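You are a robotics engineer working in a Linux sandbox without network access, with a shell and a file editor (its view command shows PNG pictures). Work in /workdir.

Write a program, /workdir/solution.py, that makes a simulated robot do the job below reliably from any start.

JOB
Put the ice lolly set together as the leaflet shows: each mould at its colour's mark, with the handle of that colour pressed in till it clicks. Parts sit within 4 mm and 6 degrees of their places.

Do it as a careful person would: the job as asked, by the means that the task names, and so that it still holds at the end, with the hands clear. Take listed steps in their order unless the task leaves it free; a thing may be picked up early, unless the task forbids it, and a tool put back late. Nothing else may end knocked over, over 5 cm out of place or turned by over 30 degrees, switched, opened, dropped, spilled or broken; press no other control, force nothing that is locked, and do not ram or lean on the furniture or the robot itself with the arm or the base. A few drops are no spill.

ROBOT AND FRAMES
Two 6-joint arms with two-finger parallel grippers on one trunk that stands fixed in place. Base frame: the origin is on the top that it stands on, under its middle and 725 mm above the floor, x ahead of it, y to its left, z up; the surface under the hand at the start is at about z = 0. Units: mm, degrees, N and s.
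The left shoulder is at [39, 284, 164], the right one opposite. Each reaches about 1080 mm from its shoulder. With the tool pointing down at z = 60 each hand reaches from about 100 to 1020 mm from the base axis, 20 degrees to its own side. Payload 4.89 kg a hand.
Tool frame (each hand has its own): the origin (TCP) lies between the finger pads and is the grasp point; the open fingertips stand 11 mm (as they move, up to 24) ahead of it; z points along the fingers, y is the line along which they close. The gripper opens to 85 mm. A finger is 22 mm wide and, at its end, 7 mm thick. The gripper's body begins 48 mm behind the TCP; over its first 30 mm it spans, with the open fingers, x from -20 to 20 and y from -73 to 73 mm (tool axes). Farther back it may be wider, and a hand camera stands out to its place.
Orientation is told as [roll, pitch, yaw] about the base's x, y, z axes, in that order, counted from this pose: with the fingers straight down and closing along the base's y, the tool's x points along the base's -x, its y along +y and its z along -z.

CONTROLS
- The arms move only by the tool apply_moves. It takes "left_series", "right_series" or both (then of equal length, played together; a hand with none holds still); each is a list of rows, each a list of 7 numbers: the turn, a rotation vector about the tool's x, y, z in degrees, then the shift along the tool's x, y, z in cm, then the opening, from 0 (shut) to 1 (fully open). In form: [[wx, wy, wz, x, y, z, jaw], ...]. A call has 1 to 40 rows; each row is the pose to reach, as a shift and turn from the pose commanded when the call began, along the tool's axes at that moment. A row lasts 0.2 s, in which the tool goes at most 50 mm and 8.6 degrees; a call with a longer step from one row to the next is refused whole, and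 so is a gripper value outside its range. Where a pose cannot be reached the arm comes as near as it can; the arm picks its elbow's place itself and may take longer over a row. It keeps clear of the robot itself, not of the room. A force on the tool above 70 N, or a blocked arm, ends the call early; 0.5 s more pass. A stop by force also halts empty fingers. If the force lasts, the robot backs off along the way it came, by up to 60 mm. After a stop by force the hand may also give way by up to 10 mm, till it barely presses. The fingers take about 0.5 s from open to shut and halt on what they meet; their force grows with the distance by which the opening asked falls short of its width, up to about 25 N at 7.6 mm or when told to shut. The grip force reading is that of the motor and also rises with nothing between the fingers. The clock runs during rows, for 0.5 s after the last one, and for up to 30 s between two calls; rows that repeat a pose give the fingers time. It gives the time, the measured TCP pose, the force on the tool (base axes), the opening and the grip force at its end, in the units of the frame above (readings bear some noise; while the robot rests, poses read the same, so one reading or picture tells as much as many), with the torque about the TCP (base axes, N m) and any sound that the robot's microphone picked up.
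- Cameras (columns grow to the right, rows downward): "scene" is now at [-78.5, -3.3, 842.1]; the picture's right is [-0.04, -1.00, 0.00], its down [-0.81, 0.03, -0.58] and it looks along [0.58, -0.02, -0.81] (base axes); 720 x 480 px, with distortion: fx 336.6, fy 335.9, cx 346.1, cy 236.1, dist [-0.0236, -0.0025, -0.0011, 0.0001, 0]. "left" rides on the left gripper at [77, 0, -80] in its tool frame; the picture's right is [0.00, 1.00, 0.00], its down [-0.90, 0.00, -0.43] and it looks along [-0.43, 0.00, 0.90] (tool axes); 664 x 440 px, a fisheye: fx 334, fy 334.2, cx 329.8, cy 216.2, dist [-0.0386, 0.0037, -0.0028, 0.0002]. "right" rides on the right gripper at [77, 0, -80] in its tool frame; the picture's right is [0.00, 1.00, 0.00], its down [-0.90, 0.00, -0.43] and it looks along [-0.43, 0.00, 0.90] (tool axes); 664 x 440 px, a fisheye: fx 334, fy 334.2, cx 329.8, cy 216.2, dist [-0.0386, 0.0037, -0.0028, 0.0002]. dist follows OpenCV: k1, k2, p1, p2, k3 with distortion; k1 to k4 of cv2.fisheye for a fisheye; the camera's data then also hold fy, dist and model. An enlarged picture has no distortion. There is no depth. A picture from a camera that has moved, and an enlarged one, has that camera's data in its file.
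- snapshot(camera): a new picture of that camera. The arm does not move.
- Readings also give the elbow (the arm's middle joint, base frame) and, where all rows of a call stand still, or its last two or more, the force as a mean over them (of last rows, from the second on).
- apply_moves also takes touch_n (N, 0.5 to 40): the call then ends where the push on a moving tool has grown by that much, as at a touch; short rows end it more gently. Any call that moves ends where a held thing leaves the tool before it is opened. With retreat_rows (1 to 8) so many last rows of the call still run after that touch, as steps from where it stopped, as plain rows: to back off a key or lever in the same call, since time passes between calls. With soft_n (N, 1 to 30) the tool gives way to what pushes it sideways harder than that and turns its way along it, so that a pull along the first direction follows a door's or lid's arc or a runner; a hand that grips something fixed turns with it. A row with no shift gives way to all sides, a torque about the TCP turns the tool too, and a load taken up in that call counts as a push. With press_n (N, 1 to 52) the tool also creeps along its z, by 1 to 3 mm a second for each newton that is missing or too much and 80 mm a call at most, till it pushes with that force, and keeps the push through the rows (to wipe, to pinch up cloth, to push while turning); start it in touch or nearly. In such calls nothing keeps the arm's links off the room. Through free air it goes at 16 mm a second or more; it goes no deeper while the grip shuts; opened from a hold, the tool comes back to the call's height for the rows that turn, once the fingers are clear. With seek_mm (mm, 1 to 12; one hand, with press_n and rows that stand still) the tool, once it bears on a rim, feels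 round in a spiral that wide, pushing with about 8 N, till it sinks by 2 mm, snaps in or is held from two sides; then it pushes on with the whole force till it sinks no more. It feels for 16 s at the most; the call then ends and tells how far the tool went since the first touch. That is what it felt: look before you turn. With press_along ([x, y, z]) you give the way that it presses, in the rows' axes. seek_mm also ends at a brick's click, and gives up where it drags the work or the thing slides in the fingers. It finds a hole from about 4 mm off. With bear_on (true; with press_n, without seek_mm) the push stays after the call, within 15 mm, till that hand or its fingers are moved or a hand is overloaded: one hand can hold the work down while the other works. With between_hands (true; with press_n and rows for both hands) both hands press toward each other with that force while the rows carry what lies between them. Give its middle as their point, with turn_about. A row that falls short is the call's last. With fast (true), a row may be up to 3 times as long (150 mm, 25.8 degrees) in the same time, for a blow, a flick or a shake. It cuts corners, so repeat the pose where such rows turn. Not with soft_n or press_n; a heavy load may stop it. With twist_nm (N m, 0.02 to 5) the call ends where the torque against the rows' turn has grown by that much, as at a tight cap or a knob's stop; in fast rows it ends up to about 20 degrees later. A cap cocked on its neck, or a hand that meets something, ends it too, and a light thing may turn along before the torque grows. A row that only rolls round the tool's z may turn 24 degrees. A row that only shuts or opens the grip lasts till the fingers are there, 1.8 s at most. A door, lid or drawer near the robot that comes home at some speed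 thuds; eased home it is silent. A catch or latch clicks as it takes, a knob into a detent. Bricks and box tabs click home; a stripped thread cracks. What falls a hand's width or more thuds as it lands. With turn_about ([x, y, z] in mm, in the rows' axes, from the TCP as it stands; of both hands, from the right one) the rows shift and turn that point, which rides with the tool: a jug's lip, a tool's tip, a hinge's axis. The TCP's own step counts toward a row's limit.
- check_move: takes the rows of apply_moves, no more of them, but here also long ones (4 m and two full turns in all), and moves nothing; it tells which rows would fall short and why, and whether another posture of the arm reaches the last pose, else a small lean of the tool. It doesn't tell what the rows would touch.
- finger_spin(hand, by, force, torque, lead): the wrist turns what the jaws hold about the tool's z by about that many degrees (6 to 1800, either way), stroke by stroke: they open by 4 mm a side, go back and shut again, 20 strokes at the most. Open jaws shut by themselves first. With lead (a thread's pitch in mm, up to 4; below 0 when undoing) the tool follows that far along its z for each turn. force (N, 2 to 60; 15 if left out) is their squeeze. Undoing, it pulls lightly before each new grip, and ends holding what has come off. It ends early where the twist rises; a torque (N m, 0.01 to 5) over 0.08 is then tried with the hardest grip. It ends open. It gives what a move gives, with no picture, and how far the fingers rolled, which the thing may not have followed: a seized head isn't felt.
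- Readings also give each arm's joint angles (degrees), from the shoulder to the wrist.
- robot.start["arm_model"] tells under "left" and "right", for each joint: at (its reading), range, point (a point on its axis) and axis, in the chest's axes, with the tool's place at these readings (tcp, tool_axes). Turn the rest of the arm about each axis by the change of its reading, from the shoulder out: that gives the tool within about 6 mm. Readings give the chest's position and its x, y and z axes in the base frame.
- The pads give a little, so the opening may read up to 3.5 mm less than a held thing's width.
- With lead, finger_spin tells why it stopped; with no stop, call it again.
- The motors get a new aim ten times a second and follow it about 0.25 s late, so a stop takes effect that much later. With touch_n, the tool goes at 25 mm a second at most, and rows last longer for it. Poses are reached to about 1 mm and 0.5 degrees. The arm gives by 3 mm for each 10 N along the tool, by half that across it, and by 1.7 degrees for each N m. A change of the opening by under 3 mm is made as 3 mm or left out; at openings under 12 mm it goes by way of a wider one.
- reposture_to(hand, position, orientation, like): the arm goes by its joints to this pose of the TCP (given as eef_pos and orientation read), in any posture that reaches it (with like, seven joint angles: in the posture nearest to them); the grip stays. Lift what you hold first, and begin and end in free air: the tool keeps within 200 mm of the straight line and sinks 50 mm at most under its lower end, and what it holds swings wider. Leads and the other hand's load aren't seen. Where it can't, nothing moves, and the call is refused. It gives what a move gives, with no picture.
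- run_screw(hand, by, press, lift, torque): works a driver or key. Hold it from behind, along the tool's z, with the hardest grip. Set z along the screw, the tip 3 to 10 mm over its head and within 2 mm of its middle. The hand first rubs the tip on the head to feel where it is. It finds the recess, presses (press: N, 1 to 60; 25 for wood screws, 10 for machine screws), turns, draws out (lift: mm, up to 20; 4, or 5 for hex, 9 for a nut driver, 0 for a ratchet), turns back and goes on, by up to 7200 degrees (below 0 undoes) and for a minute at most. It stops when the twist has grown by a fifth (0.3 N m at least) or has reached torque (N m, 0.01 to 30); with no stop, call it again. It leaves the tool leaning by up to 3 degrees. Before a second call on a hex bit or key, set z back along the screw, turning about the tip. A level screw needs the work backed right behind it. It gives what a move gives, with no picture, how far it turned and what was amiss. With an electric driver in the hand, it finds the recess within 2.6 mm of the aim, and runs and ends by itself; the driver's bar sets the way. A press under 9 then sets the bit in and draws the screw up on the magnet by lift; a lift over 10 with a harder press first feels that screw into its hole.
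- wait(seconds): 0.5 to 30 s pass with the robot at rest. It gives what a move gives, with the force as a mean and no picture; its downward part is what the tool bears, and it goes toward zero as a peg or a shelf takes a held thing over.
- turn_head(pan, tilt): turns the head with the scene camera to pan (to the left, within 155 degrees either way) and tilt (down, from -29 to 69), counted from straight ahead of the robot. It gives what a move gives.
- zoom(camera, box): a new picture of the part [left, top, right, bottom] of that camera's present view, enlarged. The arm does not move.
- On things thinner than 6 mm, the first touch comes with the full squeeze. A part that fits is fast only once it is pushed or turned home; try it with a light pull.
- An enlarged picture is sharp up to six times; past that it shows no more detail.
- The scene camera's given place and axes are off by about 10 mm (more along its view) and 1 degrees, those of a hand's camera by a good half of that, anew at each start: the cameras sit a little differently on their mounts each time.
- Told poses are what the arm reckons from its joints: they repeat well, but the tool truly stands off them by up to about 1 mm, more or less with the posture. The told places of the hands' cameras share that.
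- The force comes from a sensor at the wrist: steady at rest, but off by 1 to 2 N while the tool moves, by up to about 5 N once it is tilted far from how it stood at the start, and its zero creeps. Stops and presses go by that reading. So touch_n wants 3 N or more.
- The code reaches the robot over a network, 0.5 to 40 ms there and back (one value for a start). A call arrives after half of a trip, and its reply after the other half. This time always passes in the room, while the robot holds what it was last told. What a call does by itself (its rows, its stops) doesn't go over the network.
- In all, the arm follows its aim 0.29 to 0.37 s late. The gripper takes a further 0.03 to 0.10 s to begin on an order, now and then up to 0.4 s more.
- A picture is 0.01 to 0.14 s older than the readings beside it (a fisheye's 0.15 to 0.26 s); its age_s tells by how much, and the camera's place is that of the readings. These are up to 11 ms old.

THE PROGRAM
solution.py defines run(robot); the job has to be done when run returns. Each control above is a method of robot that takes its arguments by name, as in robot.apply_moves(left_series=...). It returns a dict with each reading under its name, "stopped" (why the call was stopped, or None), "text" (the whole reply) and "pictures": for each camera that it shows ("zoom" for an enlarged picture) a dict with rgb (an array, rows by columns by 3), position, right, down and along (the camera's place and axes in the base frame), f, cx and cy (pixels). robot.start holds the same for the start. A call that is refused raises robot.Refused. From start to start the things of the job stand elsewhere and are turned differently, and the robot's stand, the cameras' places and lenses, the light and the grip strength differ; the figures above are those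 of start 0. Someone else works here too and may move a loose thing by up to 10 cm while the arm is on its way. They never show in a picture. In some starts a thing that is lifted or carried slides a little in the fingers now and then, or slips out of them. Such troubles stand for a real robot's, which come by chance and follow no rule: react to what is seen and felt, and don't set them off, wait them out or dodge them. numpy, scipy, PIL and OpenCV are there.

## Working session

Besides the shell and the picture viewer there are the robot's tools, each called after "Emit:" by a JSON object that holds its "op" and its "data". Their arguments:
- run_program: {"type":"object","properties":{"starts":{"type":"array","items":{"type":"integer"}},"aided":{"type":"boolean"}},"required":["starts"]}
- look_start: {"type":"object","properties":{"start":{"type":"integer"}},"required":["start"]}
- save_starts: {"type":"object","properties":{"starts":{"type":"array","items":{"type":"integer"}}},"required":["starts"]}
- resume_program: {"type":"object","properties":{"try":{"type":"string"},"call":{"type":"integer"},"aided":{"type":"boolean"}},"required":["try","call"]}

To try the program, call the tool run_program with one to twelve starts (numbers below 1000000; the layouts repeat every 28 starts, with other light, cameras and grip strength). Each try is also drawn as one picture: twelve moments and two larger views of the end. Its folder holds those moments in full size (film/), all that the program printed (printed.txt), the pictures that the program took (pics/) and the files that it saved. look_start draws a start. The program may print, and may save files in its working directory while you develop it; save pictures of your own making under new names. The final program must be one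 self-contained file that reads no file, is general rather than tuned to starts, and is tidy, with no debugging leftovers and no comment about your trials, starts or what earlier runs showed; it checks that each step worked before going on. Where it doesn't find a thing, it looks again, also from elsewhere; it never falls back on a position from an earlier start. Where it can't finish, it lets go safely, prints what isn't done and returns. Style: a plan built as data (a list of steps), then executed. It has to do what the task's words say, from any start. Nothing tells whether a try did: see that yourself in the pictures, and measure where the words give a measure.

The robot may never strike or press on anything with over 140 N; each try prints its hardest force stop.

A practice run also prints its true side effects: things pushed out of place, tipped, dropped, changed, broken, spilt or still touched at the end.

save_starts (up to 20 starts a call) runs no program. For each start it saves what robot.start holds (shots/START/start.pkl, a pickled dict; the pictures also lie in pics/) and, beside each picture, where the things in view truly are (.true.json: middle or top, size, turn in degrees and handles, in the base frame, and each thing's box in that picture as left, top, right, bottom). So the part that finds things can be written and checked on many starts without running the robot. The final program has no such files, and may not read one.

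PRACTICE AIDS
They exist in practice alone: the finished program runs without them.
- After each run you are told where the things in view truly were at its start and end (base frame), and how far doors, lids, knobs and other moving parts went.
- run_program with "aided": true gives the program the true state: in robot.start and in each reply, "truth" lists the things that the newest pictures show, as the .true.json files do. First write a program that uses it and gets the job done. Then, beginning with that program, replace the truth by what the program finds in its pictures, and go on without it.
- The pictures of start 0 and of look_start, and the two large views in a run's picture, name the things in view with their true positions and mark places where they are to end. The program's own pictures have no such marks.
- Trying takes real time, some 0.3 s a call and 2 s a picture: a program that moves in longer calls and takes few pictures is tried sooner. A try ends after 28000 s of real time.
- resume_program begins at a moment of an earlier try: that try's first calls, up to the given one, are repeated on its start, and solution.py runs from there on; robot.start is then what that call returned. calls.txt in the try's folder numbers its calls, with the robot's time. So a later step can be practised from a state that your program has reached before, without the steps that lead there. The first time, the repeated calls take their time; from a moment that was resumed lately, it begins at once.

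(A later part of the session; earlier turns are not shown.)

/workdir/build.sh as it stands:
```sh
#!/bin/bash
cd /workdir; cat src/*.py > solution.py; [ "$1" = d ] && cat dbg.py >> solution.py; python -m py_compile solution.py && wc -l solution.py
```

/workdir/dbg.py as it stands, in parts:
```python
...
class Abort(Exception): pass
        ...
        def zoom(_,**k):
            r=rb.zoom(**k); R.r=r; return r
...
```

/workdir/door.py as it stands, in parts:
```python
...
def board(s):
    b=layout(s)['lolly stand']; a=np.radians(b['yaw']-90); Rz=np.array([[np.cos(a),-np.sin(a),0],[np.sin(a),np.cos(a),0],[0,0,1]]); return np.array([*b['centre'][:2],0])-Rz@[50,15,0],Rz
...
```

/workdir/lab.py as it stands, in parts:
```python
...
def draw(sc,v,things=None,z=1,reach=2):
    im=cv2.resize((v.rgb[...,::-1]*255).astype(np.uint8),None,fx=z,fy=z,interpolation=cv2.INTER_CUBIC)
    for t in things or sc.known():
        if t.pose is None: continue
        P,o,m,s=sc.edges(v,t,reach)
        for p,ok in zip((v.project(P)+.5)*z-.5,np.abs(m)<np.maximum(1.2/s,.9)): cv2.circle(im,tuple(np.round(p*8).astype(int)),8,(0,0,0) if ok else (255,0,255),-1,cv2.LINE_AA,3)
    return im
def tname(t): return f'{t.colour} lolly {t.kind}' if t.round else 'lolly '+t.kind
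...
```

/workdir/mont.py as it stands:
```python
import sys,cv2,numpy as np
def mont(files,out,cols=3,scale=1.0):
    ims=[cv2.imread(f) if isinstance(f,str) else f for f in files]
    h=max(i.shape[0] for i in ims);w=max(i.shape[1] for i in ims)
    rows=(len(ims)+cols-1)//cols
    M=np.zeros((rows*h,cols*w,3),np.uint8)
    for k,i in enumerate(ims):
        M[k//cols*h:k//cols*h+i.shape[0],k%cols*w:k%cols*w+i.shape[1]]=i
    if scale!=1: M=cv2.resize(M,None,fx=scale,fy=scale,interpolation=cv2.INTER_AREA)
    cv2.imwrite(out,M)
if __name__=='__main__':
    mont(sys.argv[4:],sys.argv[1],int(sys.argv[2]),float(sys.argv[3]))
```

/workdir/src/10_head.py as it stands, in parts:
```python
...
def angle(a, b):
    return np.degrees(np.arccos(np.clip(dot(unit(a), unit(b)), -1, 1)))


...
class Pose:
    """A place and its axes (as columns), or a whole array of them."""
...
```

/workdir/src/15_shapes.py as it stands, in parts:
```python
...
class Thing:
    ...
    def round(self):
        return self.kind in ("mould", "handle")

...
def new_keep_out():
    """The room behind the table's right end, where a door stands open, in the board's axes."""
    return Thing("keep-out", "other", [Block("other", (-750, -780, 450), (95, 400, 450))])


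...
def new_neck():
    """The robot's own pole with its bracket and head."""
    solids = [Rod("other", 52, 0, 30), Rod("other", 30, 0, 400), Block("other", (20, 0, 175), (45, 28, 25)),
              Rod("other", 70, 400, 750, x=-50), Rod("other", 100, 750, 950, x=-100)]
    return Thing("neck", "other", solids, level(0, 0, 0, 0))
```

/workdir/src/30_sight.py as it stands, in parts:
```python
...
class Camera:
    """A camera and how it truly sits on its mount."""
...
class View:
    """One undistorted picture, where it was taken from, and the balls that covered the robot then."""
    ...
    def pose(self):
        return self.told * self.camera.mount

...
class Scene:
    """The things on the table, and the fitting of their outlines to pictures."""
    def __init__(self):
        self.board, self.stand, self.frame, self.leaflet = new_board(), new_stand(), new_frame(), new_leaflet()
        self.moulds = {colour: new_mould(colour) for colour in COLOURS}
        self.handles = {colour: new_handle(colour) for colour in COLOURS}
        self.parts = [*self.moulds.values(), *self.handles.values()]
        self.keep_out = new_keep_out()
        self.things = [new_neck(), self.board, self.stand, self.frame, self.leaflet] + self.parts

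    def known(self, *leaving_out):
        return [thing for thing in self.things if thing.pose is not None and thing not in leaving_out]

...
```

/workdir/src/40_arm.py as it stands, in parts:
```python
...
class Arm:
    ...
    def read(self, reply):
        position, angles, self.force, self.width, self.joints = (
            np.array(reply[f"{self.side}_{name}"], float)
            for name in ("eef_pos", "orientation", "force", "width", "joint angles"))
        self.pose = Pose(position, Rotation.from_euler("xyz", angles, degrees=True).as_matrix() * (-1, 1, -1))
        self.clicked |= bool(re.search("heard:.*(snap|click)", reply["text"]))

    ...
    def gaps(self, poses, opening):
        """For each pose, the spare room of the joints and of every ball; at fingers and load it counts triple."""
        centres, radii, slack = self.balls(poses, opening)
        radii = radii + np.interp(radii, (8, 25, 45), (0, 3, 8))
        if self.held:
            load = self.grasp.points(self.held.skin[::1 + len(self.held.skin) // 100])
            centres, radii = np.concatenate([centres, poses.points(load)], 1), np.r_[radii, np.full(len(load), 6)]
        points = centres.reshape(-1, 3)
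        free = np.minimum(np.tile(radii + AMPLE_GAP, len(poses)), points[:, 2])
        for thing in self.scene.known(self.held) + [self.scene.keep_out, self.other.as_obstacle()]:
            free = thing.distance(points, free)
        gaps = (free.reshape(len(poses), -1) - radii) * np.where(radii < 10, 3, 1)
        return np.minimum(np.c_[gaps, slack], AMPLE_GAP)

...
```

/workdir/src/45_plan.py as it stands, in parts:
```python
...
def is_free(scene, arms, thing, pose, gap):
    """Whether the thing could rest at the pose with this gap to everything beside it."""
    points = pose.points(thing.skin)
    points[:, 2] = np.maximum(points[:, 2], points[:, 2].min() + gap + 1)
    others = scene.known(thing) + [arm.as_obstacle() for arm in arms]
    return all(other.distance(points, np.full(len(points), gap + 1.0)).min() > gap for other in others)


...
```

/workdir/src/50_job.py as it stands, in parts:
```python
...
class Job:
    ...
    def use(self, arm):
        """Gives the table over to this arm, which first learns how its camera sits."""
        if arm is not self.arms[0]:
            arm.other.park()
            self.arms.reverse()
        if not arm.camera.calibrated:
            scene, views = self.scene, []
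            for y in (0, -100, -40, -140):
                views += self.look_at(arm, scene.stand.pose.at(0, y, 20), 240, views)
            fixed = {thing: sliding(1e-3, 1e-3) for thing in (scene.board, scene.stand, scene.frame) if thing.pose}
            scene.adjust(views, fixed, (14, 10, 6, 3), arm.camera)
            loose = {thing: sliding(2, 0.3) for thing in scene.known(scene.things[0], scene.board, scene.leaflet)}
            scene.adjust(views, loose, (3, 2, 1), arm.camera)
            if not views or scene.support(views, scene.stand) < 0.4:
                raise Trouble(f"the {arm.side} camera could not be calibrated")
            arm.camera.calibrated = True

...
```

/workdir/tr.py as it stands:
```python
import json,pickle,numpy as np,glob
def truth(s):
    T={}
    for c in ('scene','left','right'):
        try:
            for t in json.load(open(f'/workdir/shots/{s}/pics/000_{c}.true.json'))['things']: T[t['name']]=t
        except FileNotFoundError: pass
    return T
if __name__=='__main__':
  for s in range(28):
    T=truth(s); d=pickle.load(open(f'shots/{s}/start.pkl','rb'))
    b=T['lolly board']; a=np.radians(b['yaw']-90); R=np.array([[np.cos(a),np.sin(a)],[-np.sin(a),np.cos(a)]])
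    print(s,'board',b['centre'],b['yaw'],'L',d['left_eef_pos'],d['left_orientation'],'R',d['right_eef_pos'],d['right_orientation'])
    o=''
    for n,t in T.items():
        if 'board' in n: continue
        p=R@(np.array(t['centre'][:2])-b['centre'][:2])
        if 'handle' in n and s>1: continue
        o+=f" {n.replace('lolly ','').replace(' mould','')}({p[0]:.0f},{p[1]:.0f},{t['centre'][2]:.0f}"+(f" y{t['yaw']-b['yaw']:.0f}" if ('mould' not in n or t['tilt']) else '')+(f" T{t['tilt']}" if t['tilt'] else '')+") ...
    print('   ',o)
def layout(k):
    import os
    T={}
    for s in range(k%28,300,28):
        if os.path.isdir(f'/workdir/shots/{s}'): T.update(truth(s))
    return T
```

```bash
cd /workdir && ls runs/013_start0 runs/013_start0/pics; head -12 runs/013_start0/log.txt; cat runs/013_start0/pics/001*.json | head -c 700; python mont.py m.png 3 .6 $(ls runs/013_start0/pics/*zoom*.png | head -3)
```

```text
runs/013_start0:
calls.txt
film
film.png
log.pkl
log.txt
pics
printed.txt
solution.py

runs/013_start0/pics:
000_left.json
000_left.png
000_right.json
000_right.png
000_scene.json
000_scene.png
002_zoom.json
002_zoom.png
004_zoom.json
004_zoom.png
007_zoom.json
007_zoom.png
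009_zoom.json
009_zoom.png
011_zoom.json
011_zoom.png
014_zoom.json
014_zoom.png
   2 pic 0 scene survey
   2 # survey [0] False  board: None true ([500.0, -50.0, 33.0], 0)
   4 pic 1 scene survey
   4 # survey [1] False  board: None true ([500.0, -50.0, 33.0], 0)
   7 pic 2 scene survey
   7 # survey [2] False  board: None true ([500.0, -50.0, 33.0], 0)
   7 !! TROUBLE the board is not to be seen
   8 pic 3 scene survey
   9 # survey [3] False  board: None true ([500.0, -50.0, 33.0], 0)
  10 pic 4 scene survey
  11 # survey [4] False  board: None true ([500.0, -50.0, 33.0], 0)
  13 pic 5 scene surveycat: 'runs/013_start0/pics/001*.json': No such file or directory
```

View /workdir/m.png

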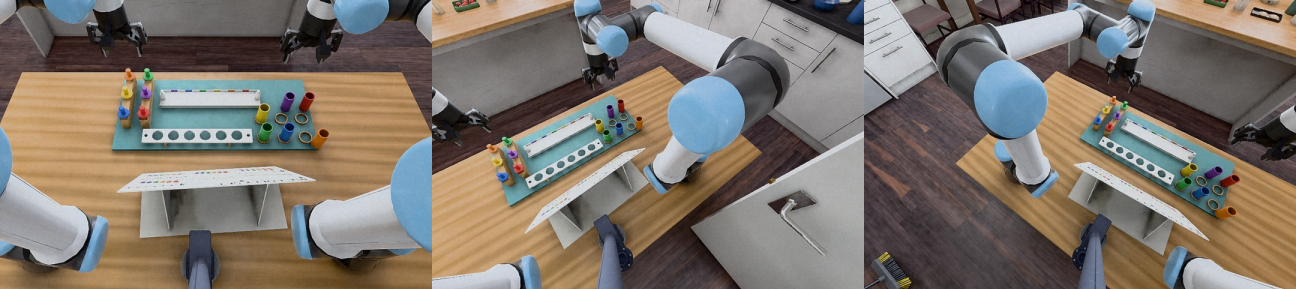

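```bash
cd /workdir && python - <<'E'
s=open('src/30_sight.py').read()
s=s.replace('''        self.keep_out = new_keep_out()
        self.things = [new_neck(), self.board,''','''        self.neck, self.keep_out = new_neck(), new_keep_out()
        self.things = [self.board,''')
open('src/30_sight.py','w').write(s)
s=open('src/40_arm.py').read()
s=s.replace("[self.scene.keep_out, self.other","[self.scene.neck, self.scene.keep_out, self.other")
open('src/40_arm.py','w').write(s)
s=open('src/45_plan.py').read()
s=s.replace("scene.known(thing) + [arm","scene.known(thing) + [scene.neck] + [arm")
open('src/45_plan.py','w').write(s)
s=open('src/50_job.py').read()
s=s.replace("scene.known(scene.things[0], scene.board","scene.known(scene.board")
open('src/50_job.py','w').write(s)
E
cat >> lab.py <<'E'
def rundir(n): return sorted(glob.glob(f'/workdir/runs/*{n}'))[-1]
class Log:
    def __init__(s,n):
        s.d=rundir(n); s.L=pickle.load(open(s.d+'/log.pkl','rb')); s.F=sorted(glob.glob(s.d+'/pics/*zoom.png'))
    def view(s,i,at=None):
        e=s.L[i]; cam=Camera(e['cam']); m=[x for x in s.L[:None if at is None else at+1] if x['cam']==e['cam']][-1]; cam.mount=Pose(*m['mount'])
        v=View(dict(e['pic'],rgb=cv2.imread(s.F[i])[...,::-1]),cam,e['balls']); v.n=i; return v
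    def scene(s,i):
        sc=Scene()
        for t in sc.things:
            if str(t) in s.L[i]['poses']: t.pose=Pose(*s.L[i]['poses'][str(t)])
        sc.keep_out.pose=sc.board.pose; sc.by={str(t):t for t in sc.things}
        return sc
    def err(s,i,t):
        q=s.L[i]['truth'].get(tname(t))
        return f'{t}: err {t.pose and t.pose.p-q["centre"]} tilt {t.pose and round(angle(t.pose.z,Z))}/{q["tilt"]}'
E
cat > see.py <<'E'
exec(open('/workdir/lab.py').read())
ims=[]
for a in sys.argv[1:]:
    if not a.isdigit(): g=Log(a); continue
    i=int(a); sc=g.scene(min(i+1,len(g.L)-1)); s0=g.scene(i)
    for h in (g.L[i]['held'],g.L[min(i+1,len(g.L)-1)]['held']):
        if h!='None': sc.by[h].pose=s0.by[h].pose
    for t in sc.things: t.pose=t.pose or s0.by[str(t)].pose
    im=draw(sc,g.view(i)); cv2.putText(im,a,(5,30),0,1,(0,0,255),2); ims.append(im)
mont(ims,'/workdir/m.png',min(len(ims),4 if len(ims)!=6 else 3),.6 if len(ims)>2 else .8)
E
./build.sh d
```

```text
1464 solution.py
```

Emit:
{"op": "run_program", "data": {"starts": [0], "aided": true}}

```text
start 0: the program ran to its end; ended at 76 s after 38 calls; force stops 0; side effects: none; picture: runs/014_start0/film.png
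truly, at the start (base frame, mm): lolly frame middle [390.0, 10.0, 30.0], turned 90.0 degrees; red lolly mould middle [514.0, -368.0, 48.0], turned -30.0 degrees; orange lolly mould middle [367.0, -383.0, 48.0], turned 2.0 degrees; yellow lolly mould middle [465.0, -210.0, 48.0], turned 90.0 degrees; green lolly mould middle [390.0, -210.0, 48.0], turned 90.0 degrees; blue lolly mould middle [390.0, -280.0, 48.0], turned 90.0 degrees; purple lolly mould middle [514.0, -302.0, 48.0], turned 13.0 degrees; red lolly handle middle [450.0, 185.0, 64.0], turned 90.0 degrees; orange lolly handle middle [610.0, 250.0, 64.0], turned 90.0 degrees; yellow lolly handle middle [530.0, 250.0, 64.0], turned 90.0 degrees; green lolly handle middle [610.0, 185.0, 64.0], turned 90.0 degrees; blue lolly handle middle [450.0, 250.0, 64.0], turned 90.0 degrees; purple lolly handle middle [530.0, 185.0, 64.0], turned 90.0 degrees; lolly board middle [500.0, -50.0, 33.0], turned 90.0 degrees; lolly stand middle [550.0, -35.0, 39.0], turned 90.0 degrees; lolly leaflet middle [183.0, -34.0, 133.0], turned 93.0 degrees
truly, at the end (base frame, mm): lolly frame middle [550.0, -34.0, 56.0], turned 90.0 degrees; red lolly mould middle [514.0, -368.0, 48.0], turned -30.0 degrees; orange lolly mould middle [367.0, -383.0, 48.0], turned 2.0 degrees; yellow lolly mould middle [465.0, -210.0, 48.0], turned 90.0 degrees; green lolly mould middle [390.0, -210.0, 48.0], turned 90.0 degrees; blue lolly mould middle [390.0, -280.0, 48.0], turned 90.0 degrees; purple lolly mould middle [514.0, -302.0, 48.0], turned 13.0 degrees; red lolly handle middle [450.0, 185.0, 64.0], turned 90.0 degrees; orange lolly handle middle [610.0, 250.0, 64.0], turned 90.0 degrees; yellow lolly handle middle [530.0, 250.0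, 64.0], turned 90.0 degrees; green lolly handle middle [610.0, 185.0, 64.0], turned 90.0 degrees; blue lolly handle middle [450.0, 250.0, 64.0], turned 90.0 degrees; purple lolly handle middle [530.0, 185.0, 64.0], turned 90.0 degrees; lolly stand middle [550.0, -35.0, 39.0], turned 90.0 degrees; lolly board middle [500.0, -50.0, 33.0], turned 90.0 degrees; lolly leaflet middle [183.0, -34.0, 133.0], turned 93.0 degrees
frame onto the stand's pins: the frame does not sit in its place
frame onto the stand's pins: the frame is not where it was
ABORT
```

```bash
cd /workdir && ls && wc -l src/*.py dbg.py lab.py see.py && cat runs/014_start0/log.txt | cut -c1-220
```

```text
__pycache__
a.txt
b.txt
base.py
build.sh
cal0.npy
col.py
col2.py
dbg.py
door.py
exp_arm.py
kin.py
kin2.py
lab.py
leaf.png
m.png
m2.png
meas.py
meas2.py
meas3.py
mont.py
pics
runs
see.py
shots
show.sh
solution.py
src
start0
t1.py
t2.py
t3.py
t4.py
t5.py
tr.py
  117 src/10_head.py
  192 src/15_shapes.py
   94 src/20_kin.py
  286 src/30_sight.py
  247 src/40_arm.py
   81 src/45_plan.py
  383 src/50_job.py
   64 dbg.py
   54 lab.py
   10 see.py
 1528 total
   2 pic 0 scene survey
   2 # survey [0] True 0.45 board: err [-6.7 10.7] tilt 0.0/0 yaw 0.14
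   3 # find_flat [0] True 0.97 frame: err [-12.6  11.4  -0. ] tilt 0.0/0 yaw 0.12
   3 # find_leaflet [0] True 0.86 leaflet: err [-10.4  10.7] tilt 0.0/0 yaw 0.53
   5   l travel [492.9  20.9 291.6] d [-0.2 -0.3  0.2] tilt 0 q [30 11 86 97 90  0] F [-0.1  0.9  0. ] w 85.2  
   6 pic 1 left look_at
   7 # find_flat [1] True 0.95 frame: err [ 3.  -0.7  0. ] tilt 0.0/0 yaw 0.08
   7 # find_flat [1] True 0.56 stand: err [7.2 0.1] tilt 0.0/0 yaw -0.11
   7 # cal scene [ 2.9 -0.1  2.6] [0.84, 0.56, -0.05] board: err [ 9.2 -0.6] tilt 0.0/0 yaw 0.18 0.54 stand: err [7.2 0.1] tilt 0.0/0 yaw -0.11 0.36 frame: err [ 3.  -0.7  0. ] tilt 0.0/0 yaw 0.08 0.89 leaflet: err [ 3.7
  10   l travel [492.  159.9 213.7] d [-0.1  0.1  0.2] tilt 0 q [  16    2  107  109   90 -134] F [ 0.1  0.5 -0.3] w 85.2  
  12 pic 2 left look_at
  13   l travel [487.2 -25.7 172.8] d [-0.1  0.  -0.7] tilt 20 q [  35   30   74   85   94 -146] F [-0.8  1.4  0.3] w 85.2  
  14 pic 3 left look_at
  18   l travel [ 455.7 -118.2  195.4] d [ 0.3 -0.1  1. ] tilt 20 q [ 42  18 100 138  89  71] F [ 0.5 -0.3 -0.7] w 85.2  
  19 pic 4 left look_at
  20 # cal left [ 1.7 -2.7  0.1] [0.02, -0.41, -0.19] board: err [0.7 0.3] tilt 0.0/0 yaw 0.03 0.78 stand: err [ 1.2 -0.1] tilt 0.0/0 yaw 0.06 0.73 frame: err [0.6 0.1 0. ] tilt 0.0/0 yaw 0.07 0.96
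  20 # cal left [ 1.8 -3.2  0.7] [-0.06, -0.41, -0.14] stand: err [ 1.  -0.1] tilt 0.0/0 yaw 0.05 0.72 frame: err [0.9 0.  0. ] tilt 0.0/0 yaw 0.02 0.97
  21 # cal scene [ 7.3  7.6 -2.1] [1.11, 0.29, 0.01] board: err [ 0.4 -0.3] tilt 0.0/0 yaw 0.09 0.64 stand: err [ 1.  -0.1] tilt 0.0/0 yaw 0.05 0.73 frame: err [0.9 0.  0. ] tilt 0.0/0 yaw 0.02 0.97 leaflet: err [-1.5 -1
  21 # find_part [0, 1, 2, 3, 4] True 0.74 red mould: err [ 1.5 -2.  -3.5] tilt 3.6/0
  22 # find_part [0, 1, 2, 3, 4] True 0.84 orange mould: err [ 1.1 -2.5 -5.6] tilt 4.1/0
  23 # find_part [0, 1, 2, 3, 4] True 0.84 yellow mould: err [ 0.8 -0.4 -0.5] tilt 0.6/0
  23 # find_part [0, 1, 2, 3, 4] True 0.85 green mould: err [ 1.  -0.9 -0.7] tilt 1.9/0
  24 # find_part [0, 1, 2, 3, 4] True 0.82 blue mould: err [ 1.2 -1.1 -1.2] tilt 1.0/0
  25 # find_part [0, 1, 2, 3, 4] True 0.85 purple mould: err [ 1.  -1.8 -1.8] tilt 1.3/0
  25 # find_part [0, 1, 2, 3, 4] True 0.91 red handle: err [ 0.8  0.  -0.5] tilt 1.5/0
  26 # find_part [0, 1, 2, 3, 4] True 0.84 orange handle: err [ 1.1  0.2 -1.4] tilt 0.7/0
  27 # find_part [0, 1, 2, 3, 4] True 0.82 yellow handle: err [ 0.6  0.1 -0.6] tilt 0.4/0
  28 # find_part [0, 1, 2, 3, 4] True 0.82 green handle: err [ 0.5 -0.2 -0.9] tilt 2.0/0
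  28 # find_part [0, 1, 2, 3, 4] True 0.90 blue handle: err [ 0.1  0.8 -1.2] tilt 0.3/0
  29 # find_part [0, 1, 2, 3, 4] True 0.94 purple handle: err [ 0.8 -0.1 -0.6] tilt 0.9/0
  36   l travel [498.1 361.1 571.8] d [-0.1  0.1  0.2] tilt 0 q [-10   0  55  55  90  71] F [-0.3  0.1 -1. ] w 85.2  
  38   r travel [ 481.2 -286.1  571.8] d [-0.2  0.3 -0.3] tilt 0 q [ 0  0 55 55 90  1] F [ 0.8 -0.3  0.4] w 85.2  
  38 == choose frame left 0>0 cost 1 [551.  -35.1  56. ]
  40   l travel [390.9  10.   90. ] d [ 1.  -0.1 -0.7] tilt 0 q [ 36  14 114 129  90 127] F [-0.2  0.9  0. ] w 85.2  
  41   l set_opening [391.9   9.9  89.3] d [0.2 0.2 0.1] tilt 0 q [ 36  14 114 129  90 127] F [ 0.1  0.7 -0.3] w 85.2  
  42 pic 5 left examine
  42 # examine [5] True 0.96 frame: err [ 0.3 -0.4 -0.2] tilt 0.3/0 yaw -0.09
  44   l set_opening [392.1  10.1  89.4] d [0. 0. 0.] tilt 0 q [ 36  14 114 129  90 127] F [-0.2  0.9 -0.1] w 70.5  
  44   l travel [390.3   9.6  71.8] d [ 0.8  0.1 -0.2] tilt 0 q [ 36  16 115 131  90 126] F [-0.1  0.3 -0.1] w 70.5  
  46   l lower [390.3   9.6  41.8] d [0.3 0.  0.2] tilt 0 q [ 37  19 117 136  90 127] F [-0.2  0.1 -0.1] w 70.5 {'touch_n': 6} 
  51   l set_opening [390.6   9.6  42. ] d [-0.1  0.   0.2] tilt 0 q [ 37  19 117 136  90 127] F [-1.  -0.1  1.1] w 50.1  
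  53   l pick_up [390.5   9.6 102.2] d [-0.5 -0.1 -0.6] tilt 0 q [ 37  13 114 127  90 127] F [-0.3  0.5 -1.7] w 50.1  
  55   l travel [481.  -35.2 128. ] d [-0.4 -0.3 -0.3] tilt 0 q [ 35  22  96 119  90 124] F [ 0.5  0.6 -1.5] w 50.1  
  56 pic 6 left check_grasp
  56 # check_grasp [6] True 0.97 frame: err [ 0.7 -0.4 -0.5] tilt 0.4/0 yaw -0.60
  57 # seat [6] True 0.76 stand: err [0.3 0.5] tilt 0.0/0 yaw -0.15
  58   l travel [550.1 -34.5 123.2] d [0.4 0.4 0.6] tilt 0 q [ 31  28  88 116  90 121] F [-0.2  0.4 -1.2] w 50.1  
  60   l seat [550.1 -34.5  94.2] d [-0.4  0.  -0.5] tilt 0 q [ 31  30  90 120  90 122] F [ 0.   0.2 -1.2] w 50.1  
  62   l seat [550.1 -34.5  94.2] d [ 0.3 -0.1  0.4] tilt 0 q [ 31  30  90 120  90 121] F [-0.5  0.3 -1.1] w 50.1  
  66   l lower [550.1 -34.5  66.2] d [ 0.7 -0.2  2.1] tilt 1 q [ 31  32  91 124  90 122] F [-0.7  0.5  3.9] w 50.1 {'touch_n': 8.0} 
  69   l ease_off [550.8 -34.7  70. ] d [ 0.   0.1 -1.8] tilt 1 q [ 31  32  91 124  90 122] F [ 0.2 -0.1  0.3] w 50.1 {'touch_n': 40} 
  71   l set_opening [550.8 -34.6  68.3] d [-0.1  0.1  0. ] tilt 1 q [ 31  32  92 124  90 121] F [-0.2  0.3  0. ] w 62.4  
  72   l release [550.7 -34.5 128.3] d [-0.6 -0.3 -0.2] tilt 1 q [ 31  28  88 117  90 121] F [ 0.1  0.3 -0.8] w 62.4  
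  73   l travel [480.1 -34.9 128.1] d [-0.  -0.5 -0.4] tilt 1 q [ 35  22  97 120  90 125] F [ 0.   0.1 -0.5] w 62.4  
  74 pic 7 left seat
  74 # seat [7] False 0.00 frame: err [ 0.3 -0.5 -0. ] tilt 0.0/0 yaw -0.15
  74 !! TROUBLE the frame does not sit in its place
  76   l lower [480.1 -35.4 180. ] d [-0.2  0.2  0.4] tilt 1 q [ 35  19  93 113  90 125] F [ 0.2  0.3 -1. ] w 62.4 {'touch_n': 25} 
  77   l travel [500.4 -46.3 272.1] d [ 0.3 -0.1  0. ] tilt 0 q [ 35  19  79  98  90 125] F [ 0.3  0.2 -0.7] w 62.4  
  79 pic 8 left look_at
  79 pic 9 scene search
  81 # find_flat [9, 8] True 0.45 frame: err [ 23.6  -7.4 -26.5] tilt 1.1/0 yaw -1.01
  81 == choose frame left 1>0 cost 6 [550.3 -34.5  56. ]
  83   l travel [573.5 -41.   95.5] d [-0.1  0.1 -0.8] tilt 1 q [ 30  33  86 119  89 120] F [-0.1  0.8  0.1] w 62.4  
  84   l set_opening [573.4 -40.9  94.7] d [0. 0. 0.] tilt 1 q [ 30  33  86 119  89 120] F [-0.1  0.4 -0.1] w 85.2  
  85 pic 10 left examine
  85 # examine [10] False 0.00 frame: err [ 23.6  -7.4 -26.5] tilt 1.1/0 yaw -1.01
  85 !! TROUBLE the frame is not where it was
  85 end
```

```bash
cd /workdir && cat src/10_head.py src/15_shapes.py src/20_kin.py
```

```text
"""Puts the ice lolly set together: frame on the stand, moulds at their marks, handles clicked in."""
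import re
from contextlib import contextmanager, suppress
from dataclasses import dataclass, replace
from functools import cached_property
from itertools import islice, product

import cv2
import numpy as np
from scipy.optimize import linear_sum_assignment
from scipy.spatial.transform import Rotation

X, Y, Z = np.eye(3)
COLOURS = ("red", "orange", "yellow", "green", "blue", "purple")

# Sizes of the set in mm; heights count from the table.
BOARD_TOP = 12.0
STAND_FLOOR, STAND_RIM, POST_TOP, PIN_TOP = 22.0, 30.0, 52.0, 66.0
FRAME_TOP, RACK_TOP = 60.0, 66.0
RIM_OFFSET, PIN_OFFSET = 34.0, 168.0
SLOTS = 52.0 * (np.arange(6) - 2.5)
SHEET_HEIGHT, SHEET_FOOT, SHEET_LEAN = 303.0, 96.5, 30.0


class Trouble(Exception):
    """A step did not come out as it should; it may be tried again."""


class NoRoom(Trouble):
    """An arm has no free way to where it should go; it has not moved."""


def unit(v):
    return v / np.maximum(np.linalg.norm(v, axis=-1, keepdims=True), 1e-9)


def dot(a, b):
    return np.sum(a * b, axis=-1)


def turn(rotvec_degrees):
    return Rotation.from_rotvec(rotvec_degrees, degrees=True).as_matrix()


def heading(degrees):
    a = np.radians(degrees)
    return np.stack([np.cos(a), np.sin(a), 0 * a], -1)


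def angle(a, b):
    return np.degrees(np.arccos(np.clip(dot(unit(a), unit(b)), -1, 1)))


def upright_to(axis):
    """The shortest turn that takes Z to the axis."""
    pivot = np.cross(Z, axis)
    return turn((unit(pivot) if np.linalg.norm(pivot) > 1e-6 else X) * angle(Z, axis))


@dataclass
class Pose:
    """A place and its axes (as columns), or a whole array of them."""
    p: np.ndarray
    R: np.ndarray

    def __mul__(self, other):
        return Pose(self.p + (self.R @ other.p[..., None])[..., 0], self.R @ other.R)

    def __getitem__(self, index):
        return Pose(self.p[index], self.R[index])

    def __len__(self):
        return len(self.p)

    @property
    def z(self):
        return self.R[..., 2]

    def inverse(self):
        back = np.swapaxes(self.R, -1, -2)
        return Pose(-(back @ self.p[..., None])[..., 0], back)

    def points(self, local):
        return np.asarray(local, float) @ np.swapaxes(self.R, -1, -2) + self.p[..., None, :]

    def local(self, points):
        return (points - self.p) @ self.R

    def at(self, *local):
        return self.p + self.R @ np.array(local, float)

    def shifted(self, by):
        p = self.p + by
        return Pose(p, np.broadcast_to(self.R, p.shape + (3,)))

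    def nudged(self, step):
        return Pose(self.p + step[:3], turn(step[3:6]) @ self.R)


def stack(poses):
    return Pose(np.concatenate([q.p.reshape(-1, 3) for q in poses]),
                np.concatenate([q.R.reshape(-1, 3, 3) for q in poses]))


def level(x, y, z, yaw):
    return Pose(np.array([x, y, z], float), turn(Z * yaw))


def yaw_of(pose):
    return np.degrees(np.arctan2(pose.R[1, 0], pose.R[0, 0]))


def tool_pose(p, along, closing):
    """The tool at p with its fingers along one direction, closing along another."""
    p, z, y = np.broadcast_arrays(p, unit(along), closing)
    y = unit(y - dot(y, z)[..., None] * z)
    return Pose(np.array(p, float), np.stack([np.cross(y, z), y, z], -1))


# ---------------------------------------------------------------- the things' shapes

class Block:
    """A box, perhaps with upright round holes (y, radius) along its middle."""

    def __init__(self, colour, centre, half, holes=(), R=np.eye(3)):
        self.colour, self.holes = colour, holes
        self.pose, self.half = Pose(np.array(centre, float), R), np.array(half, float)
        self.creases = [np.concatenate(part) for part in zip(*(np.broadcast_arrays(*c) for c in self.sample()))]

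    def sample(self):
        """Points along the creases, each with the normals of the two faces that meet there."""
        for i, a, b in product(range(3), (-1, 1), (-1, 1)):
            along, first, second = np.roll(np.eye(3), -i, 0)
            count = int(np.ceil(self.half[i] / 3))
            steps = ((np.arange(count) + 0.5) * 2 / count - 1)[:, None]
            yield (steps * along + a * first + b * second) * self.half, a * first, b * second
        for (y, radius), end in product(self.holes, (-1, 1)):
            yield circle(radius) * radius + y * Y + end * self.half[2] * Z, -circle(radius), end * Z

    def excess(self, q):
        return np.abs(q) - self.half

    def distance(self, points):
        excess = self.excess(self.pose.local(points))
        return np.linalg.norm(np.maximum(excess, 0), axis=-1) + np.minimum(excess.max(-1), 0)

    def span(self, eye, rays):
        ends = (np.array([-self.half, self.half])[:, None] - eye) / rays
        return ends.min(0).max(-1), ends.max(0).min(-1)

    def entry(self, eye, targets):
        """At which fraction of the way to each target the line of sight enters; infinite if it passes."""
        eye = self.pose.local(eye)
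        rays = self.pose.local(targets) - eye + 1e-9
        near, far = self.span(eye, rays)
        hit = (near < far) & (near > 0)
        for y, radius in self.holes:
            hit &= np.any([np.hypot(*(eye + t[:, None] * rays - y * Y).T[:2]) > radius for t in (near, far)], 0)
        return np.where(hit, near, np.inf)

    def contour(self, eye):
        """Points of the outline as seen from the eye, with the way that leads out of it."""
        points, first, second = self.creases
        sight = points - eye
        out = unit(np.cross(np.cross(first, second), sight))
        grazed = dot(first, sight) * dot(second, sight) < 0
        return points[grazed], (out * np.sign(dot(out, first + second))[:, None])[grazed]


class Rod(Block):
    """An upright cylinder."""

    def __init__(self, colour, radius, foot, top, x=0.0, y=0.0):
        super().__init__(colour, (x, y, (foot + top) / 2), (radius, radius, (top - foot) / 2))

    def sample(self):
        for end in (-1, 1):
            yield (circle(self.half[0]) + end * Z) * self.half, circle(self.half[0]), end * Z

    def excess(self, q):
        return np.stack([np.hypot(q[..., 0], q[..., 1]), np.abs(q[..., 2])], -1) - self.half[1:]

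    def span(self, eye, rays):
        near, far = super().span(eye, rays)
        a, b, c = dot(rays[:, :2], rays[:, :2]), rays[:, :2] @ eye[:2], eye[:2] @ eye[:2] - self.half[0] ** 2
        root = np.sqrt(np.maximum(b * b - a * c, 0))
        return np.maximum(near, (-b - root) / a), np.minimum(far, (-b + root) / a)

    def contour(self, eye):
        points, out = super().contour(eye)
        radius, half, away = self.half[0], self.half[2], np.hypot(*eye[:2])
        if away < 1.3 * radius or half < 4:
            return points, out
        sides = heading(np.degrees(np.arctan2(eye[1], eye[0]) + np.arccos(radius / away) * np.array([-1, 1])))
        heights = np.linspace(-half, half, int(half * away / np.linalg.norm(eye)) + 2)[1:-1]
        flanks = (radius * sides[:, None] + heights[:, None] * Z).reshape(-1, 3)
        return np.vstack([points, flanks]), np.vstack([out, np.repeat(sides, len(heights), 0)])


def circle(radius):
    return heading(np.linspace(0, 360, int(2.5 * radius), endpoint=False))


@dataclass(eq=False)
class Thing:
    """A rigid thing; its pose is None as long as it is not known."""
    kind: str
    colour: str
    solids: list
    pose: Pose = None
    margin: float = 0.0

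    def __str__(self):
        return f"{self.colour} {self.kind}" if self.round else self.kind

    @property
    def round(self):
        return self.kind in ("mould", "handle")

    @cached_property
    def skin(self):
        return np.vstack([solid.pose.points(solid.creases[0]) for solid in self.solids])

    def foot(self, pose):
        return pose.points(self.skin)[:, 2].min()

    def distance(self, points, limit):
        """The distance to each point, as far as it is under that point's limit."""
        local, result = self.pose.local(points), limit + self.margin
        near = np.flatnonzero(np.maximum(self.skin.min(0) - local, local - self.skin.max(0)).max(-1) < result)
        result[near] = np.min([result[near]] + [solid.distance(local[near]) for solid in self.solids], 0)
        return result - self.margin

    def entries(self, eye, targets):
        eye, targets = self.pose.local(eye), self.pose.local(targets)
        return [(solid.colour, solid.entry(eye, targets)) for solid in self.solids]

    def plan_view(self, local):
        """Where the thing shows its own colour from straight above."""
        entries = np.array([solid.entry(1e4 * Z, local.reshape(-1, 3)) for solid in self.solids])
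        own = np.array([solid.colour == self.colour for solid in self.solids])
        return (np.isfinite(entries.min(0)) & own[entries.argmin(0)]).reshape(local.shape[:-1])

    def outline(self, pose, eye):
        """Points, outward ways and colours of the borders that the thing shows to the eye."""
        eye = pose.local(eye)
        contours = [(solid, *solid.contour(solid.pose.local(eye))) for solid in self.solids]
        points = np.vstack([solid.pose.points(points) for solid, points, _ in contours])
        out = np.vstack([out @ solid.pose.R.T for solid, _, out in contours])
        colours = np.concatenate([[solid.colour] * len(out) for solid, _, out in contours])
        shown = colours != "other"
        for solid in self.solids:
            entry = solid.entry(eye, points + 0.3 * out)
            shown &= (entry > 0.99) & ((colours != solid.colour) | np.isinf(entry))
        return pose.points(points[shown]), out[shown] @ pose.R.T, colours[shown]


def new_board():
    """x points away from the robot; the handles' racks are toward +y."""
    solids = [Block("teal", (0, 0, BOARD_TOP / 2), (150, 340, BOARD_TOP / 2))]
    solids += [Block("other", (30, y, 39), (100, 13, 27)) for y in (235, 300)]
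    solids += [Block("other", (-110, y, 19), (30, 6, 7)) for y in (-44, 164)]
    solids += [Rod("other", 23, BOARD_TOP, 24, x, y) for x in (-35, -110) for y in (-160, -230, -300)]
    return Thing("board", "teal", solids)


def new_keep_out():
    """The room behind the table's right end, where a door stands open, in the board's axes."""
    return Thing("keep-out", "other", [Block("other", (-750, -780, 450), (95, 400, 450))])


def new_stand():
    solids = [Block("white", (0, 0, STAND_FLOOR - 3.5), (36, 179, 3.5))]
    for side in (-1, 1):
        solids += [Block("white", (side * RIM_OFFSET, 0, STAND_RIM - 4), (2, 179.5, 4)),
                   Rod("white", 9, STAND_FLOOR, POST_TOP, y=side * PIN_OFFSET),
                   Rod("white", 5, POST_TOP, PIN_TOP, y=side * PIN_OFFSET)]
    return Thing("stand", "white", solids)


def new_frame():
    holes = [(y, 18.5) for y in SLOTS] + [(y, 5.75) for y in (-PIN_OFFSET, PIN_OFFSET)]
    return Thing("frame", "white", [Block("white", (0, 0, 0), (25, 180, 4), holes)])


def new_mould(colour):
    return Thing("mould", colour, [Rod(colour, 17.5, -34, 36), Rod(colour, 15.5, -36, -34)])


def new_handle(colour):
    """From the tip up: stick, plug, disc, neck and knob."""
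    parts = (4.5, -42, 2), (13.6, 2, 8), (19.5, 8, 12), (7.5, 12, 42), (9, 35.5, 40)
    return Thing("handle", colour, [Rod(colour, *part) for part in parts])


def new_leaflet():
    """A sheet that faces +x and leans back on two ribs over a base plate."""
    up = turn(-Y * SHEET_LEAN)
    solids = [Block("white", SHEET_FOOT * X + up @ Z * SHEET_HEIGHT / 2, (1.5, 210, SHEET_HEIGHT / 2), R=up),
              Block("white", (0, 0, 2), (SHEET_FOOT, 210, 2))]
    solids += [Block("other", (-40, y, 104), (20, 3, 104), R=turn(15 * Y)) for y in (-132, 132)]
    return Thing("leaflet", "white", solids)


def new_neck():
    """The robot's own pole with its bracket and head."""
    solids = [Rod("other", 52, 0, 30), Rod("other", 30, 0, 400), Block("other", (20, 0, 175), (45, 28, 25)),
              Rod("other", 70, 400, 750, x=-50), Rod("other", 100, 750, 950, x=-100)]
    return Thing("neck", "other", solids, level(0, 0, 0, 0))


# ---------------------------------------------------------------- the arm's shape

UPPER_ARM, FOREARM, WRIST_SIDE, WRIST_LINK, HAND_LENGTH = 425.0, 392.0, 134.0, 100.0, 242.0
JOINT_RANGE = np.array([[-100, 140], [-80, 100], [14, 156], [-55, 260], [30, 150], [-168, 168]])


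def hand_balls(opening):
    """Balls (x, y, z, radius) in the tool frame that cover the gripper and its camera."""
    half, tip = opening / 2, 24 - 13 * (max(opening - 30, 0) / 75) ** 2
    balls = [(0, 0, z, 41) for z in (-95, -125, -155, -185)]
    balls += [(82, 0, -92, 25), (55, 0, -105, 14), (-45, 0, -92, 24), (-45, 0, -112, 24)]
    for s in (-1, 1):
        for x in (-6.5, 6.5):
            balls += [(x, s * (half + 3.5), tip - 4.5, 5)]
            balls += [(x * 0.7, s * (half + 7), tip - back, 7.5) for back in (13, 23, 33)]
        balls += [(0, s * (half + 19), tip - 48, 16), (0, s * (half / 2 + 35), -50, 19),
                  (0, s * (half / 3 + 45), -72, 20), (0, s * 20, -66, 24)]
    return np.array(balls, float)


class Linkage:
    """One arm in its working posture: shoulder inward, elbow up."""

    def __init__(self, base):
        self.base = np.array(base, float)
        self.side = np.sign(self.base[1])

    def wrist_axes(self, p, z):
        reach = p - HAND_LENGTH * z - self.base
        radius = np.hypot(reach[..., 0], reach[..., 1])
        swing = np.degrees(np.arctan2(reach[..., 1], reach[..., 0])
                           + self.side * np.arcsin(WRIST_SIDE / np.maximum(radius, WRIST_SIDE)))
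        link = unit(np.cross(z, heading(swing + 90)))
        return swing, radius, link, np.cross(link, z)

    def roll(self, pose):
        _, _, link, across = self.wrist_axes(pose.p, pose.z)
        return np.degrees(np.arctan2(-dot(pose.R[..., 0], across), -dot(pose.R[..., 0], link)))

    def rolled(self, p, z, roll):
        _, _, link, across = self.wrist_axes(p, z)
        a = np.radians(roll)[..., None]
        return tool_pose(p, z, np.cos(a) * across - np.sin(a) * link)

    def line(self, a, b, step=12.0, twist=4.0):
        """Poses from a to b: a straight line that keeps the wrist within its stops."""
        rolls = self.roll(a), self.roll(b)

        def blend(t):
            p, z = (u + t[:, None] * (v - u) for u, v in ((a.p, b.p), (a.z, b.z)))
            return self.rolled(p, unit(z), rolls[0] + t * (rolls[1] - rolls[0]))

        t = np.linspace(0, 1, 41)
        R = blend(t).R
        turns = np.degrees(Rotation.from_matrix(np.swapaxes(R[:-1], 1, 2) @ R[1:]).magnitude())
        effort = np.r_[0, np.cumsum(np.maximum(turns / twist, np.linalg.norm(b.p - a.p) / 40 / step) + 1e-6)]
        return blend(np.interp(np.linspace(0, effort[-1], int(np.ceil(effort[-1])) + 1)[1:], effort, t))

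    def solve(self, pose):
        """Joint angles, the room left to their limits, and the links as (end, end, radius)."""
        swing, radius, link, _ = self.wrist_axes(pose.p, pose.z)
        out, inward = heading(swing), heading(swing - 90 * self.side)
        centre = pose.p - HAND_LENGTH * pose.z
        wrist = centre - WRIST_LINK * link
        far, high = dot(wrist - self.base, out), wrist[..., 2] - self.base[2]
        bend = np.arccos(np.clip((far ** 2 + high ** 2 - UPPER_ARM ** 2 - FOREARM ** 2)
                                 / (2 * UPPER_ARM * FOREARM), -1, 1))
        lean = np.arctan2(far, high) - np.arctan2(FOREARM * np.sin(bend), UPPER_ARM + FOREARM * np.cos(bend))
        elbow = self.base + UPPER_ARM * (np.sin(lean)[..., None] * out + np.cos(lean)[..., None] * Z)
        pitch = lean + bend + np.arctan2(link[..., 2], dot(link, out))
        joints = np.stack([-self.side * swing, *np.degrees([lean, bend, pitch]),
                           angle(pose.z, inward), self.roll(pose)], -1)
        slack = np.minimum(joints - JOINT_RANGE[:, 0], JOINT_RANGE[:, 1] - joints).min(-1)
        shoulder = self.base + 140 * inward
        links = [(shoulder, elbow + 140 * inward, 57), (shoulder - 80 * inward, shoulder + 8 * inward, 68),
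                 (elbow + 148 * inward, elbow + 15 * inward, 66), (elbow + 7 * inward, wrist - 127 * inward, 44),
                 (wrist - 135 * inward, wrist, 48), (wrist - 20 * link, centre, 46),
                 (centre - 20 * pose.z, centre + 40 * pose.z, 45)]
        return joints, np.minimum(slack, (radius - WRIST_SIDE - 25) / 2), links

    def tool_at(self, joints):
        """The tool's pose at these joint angles, with the last but one at a right angle."""
        swing, lean, bend, pitch, _, roll = joints
        out, inward = heading(-self.side * swing), heading(-self.side * (swing + 90))

        def leaning(degrees):
            return np.sin(np.radians(degrees)) * out + np.cos(np.radians(degrees)) * Z

        link, z = leaning(90 + lean + bend - pitch), leaning(180 + lean + bend - pitch)
        p = (self.base + UPPER_ARM * leaning(lean) + FOREARM * leaning(lean + bend)
             + WRIST_SIDE * inward + WRIST_LINK * link + HAND_LENGTH * z)
        return tool_pose(p, z, turn(-z * roll) @ np.cross(link, z))
```

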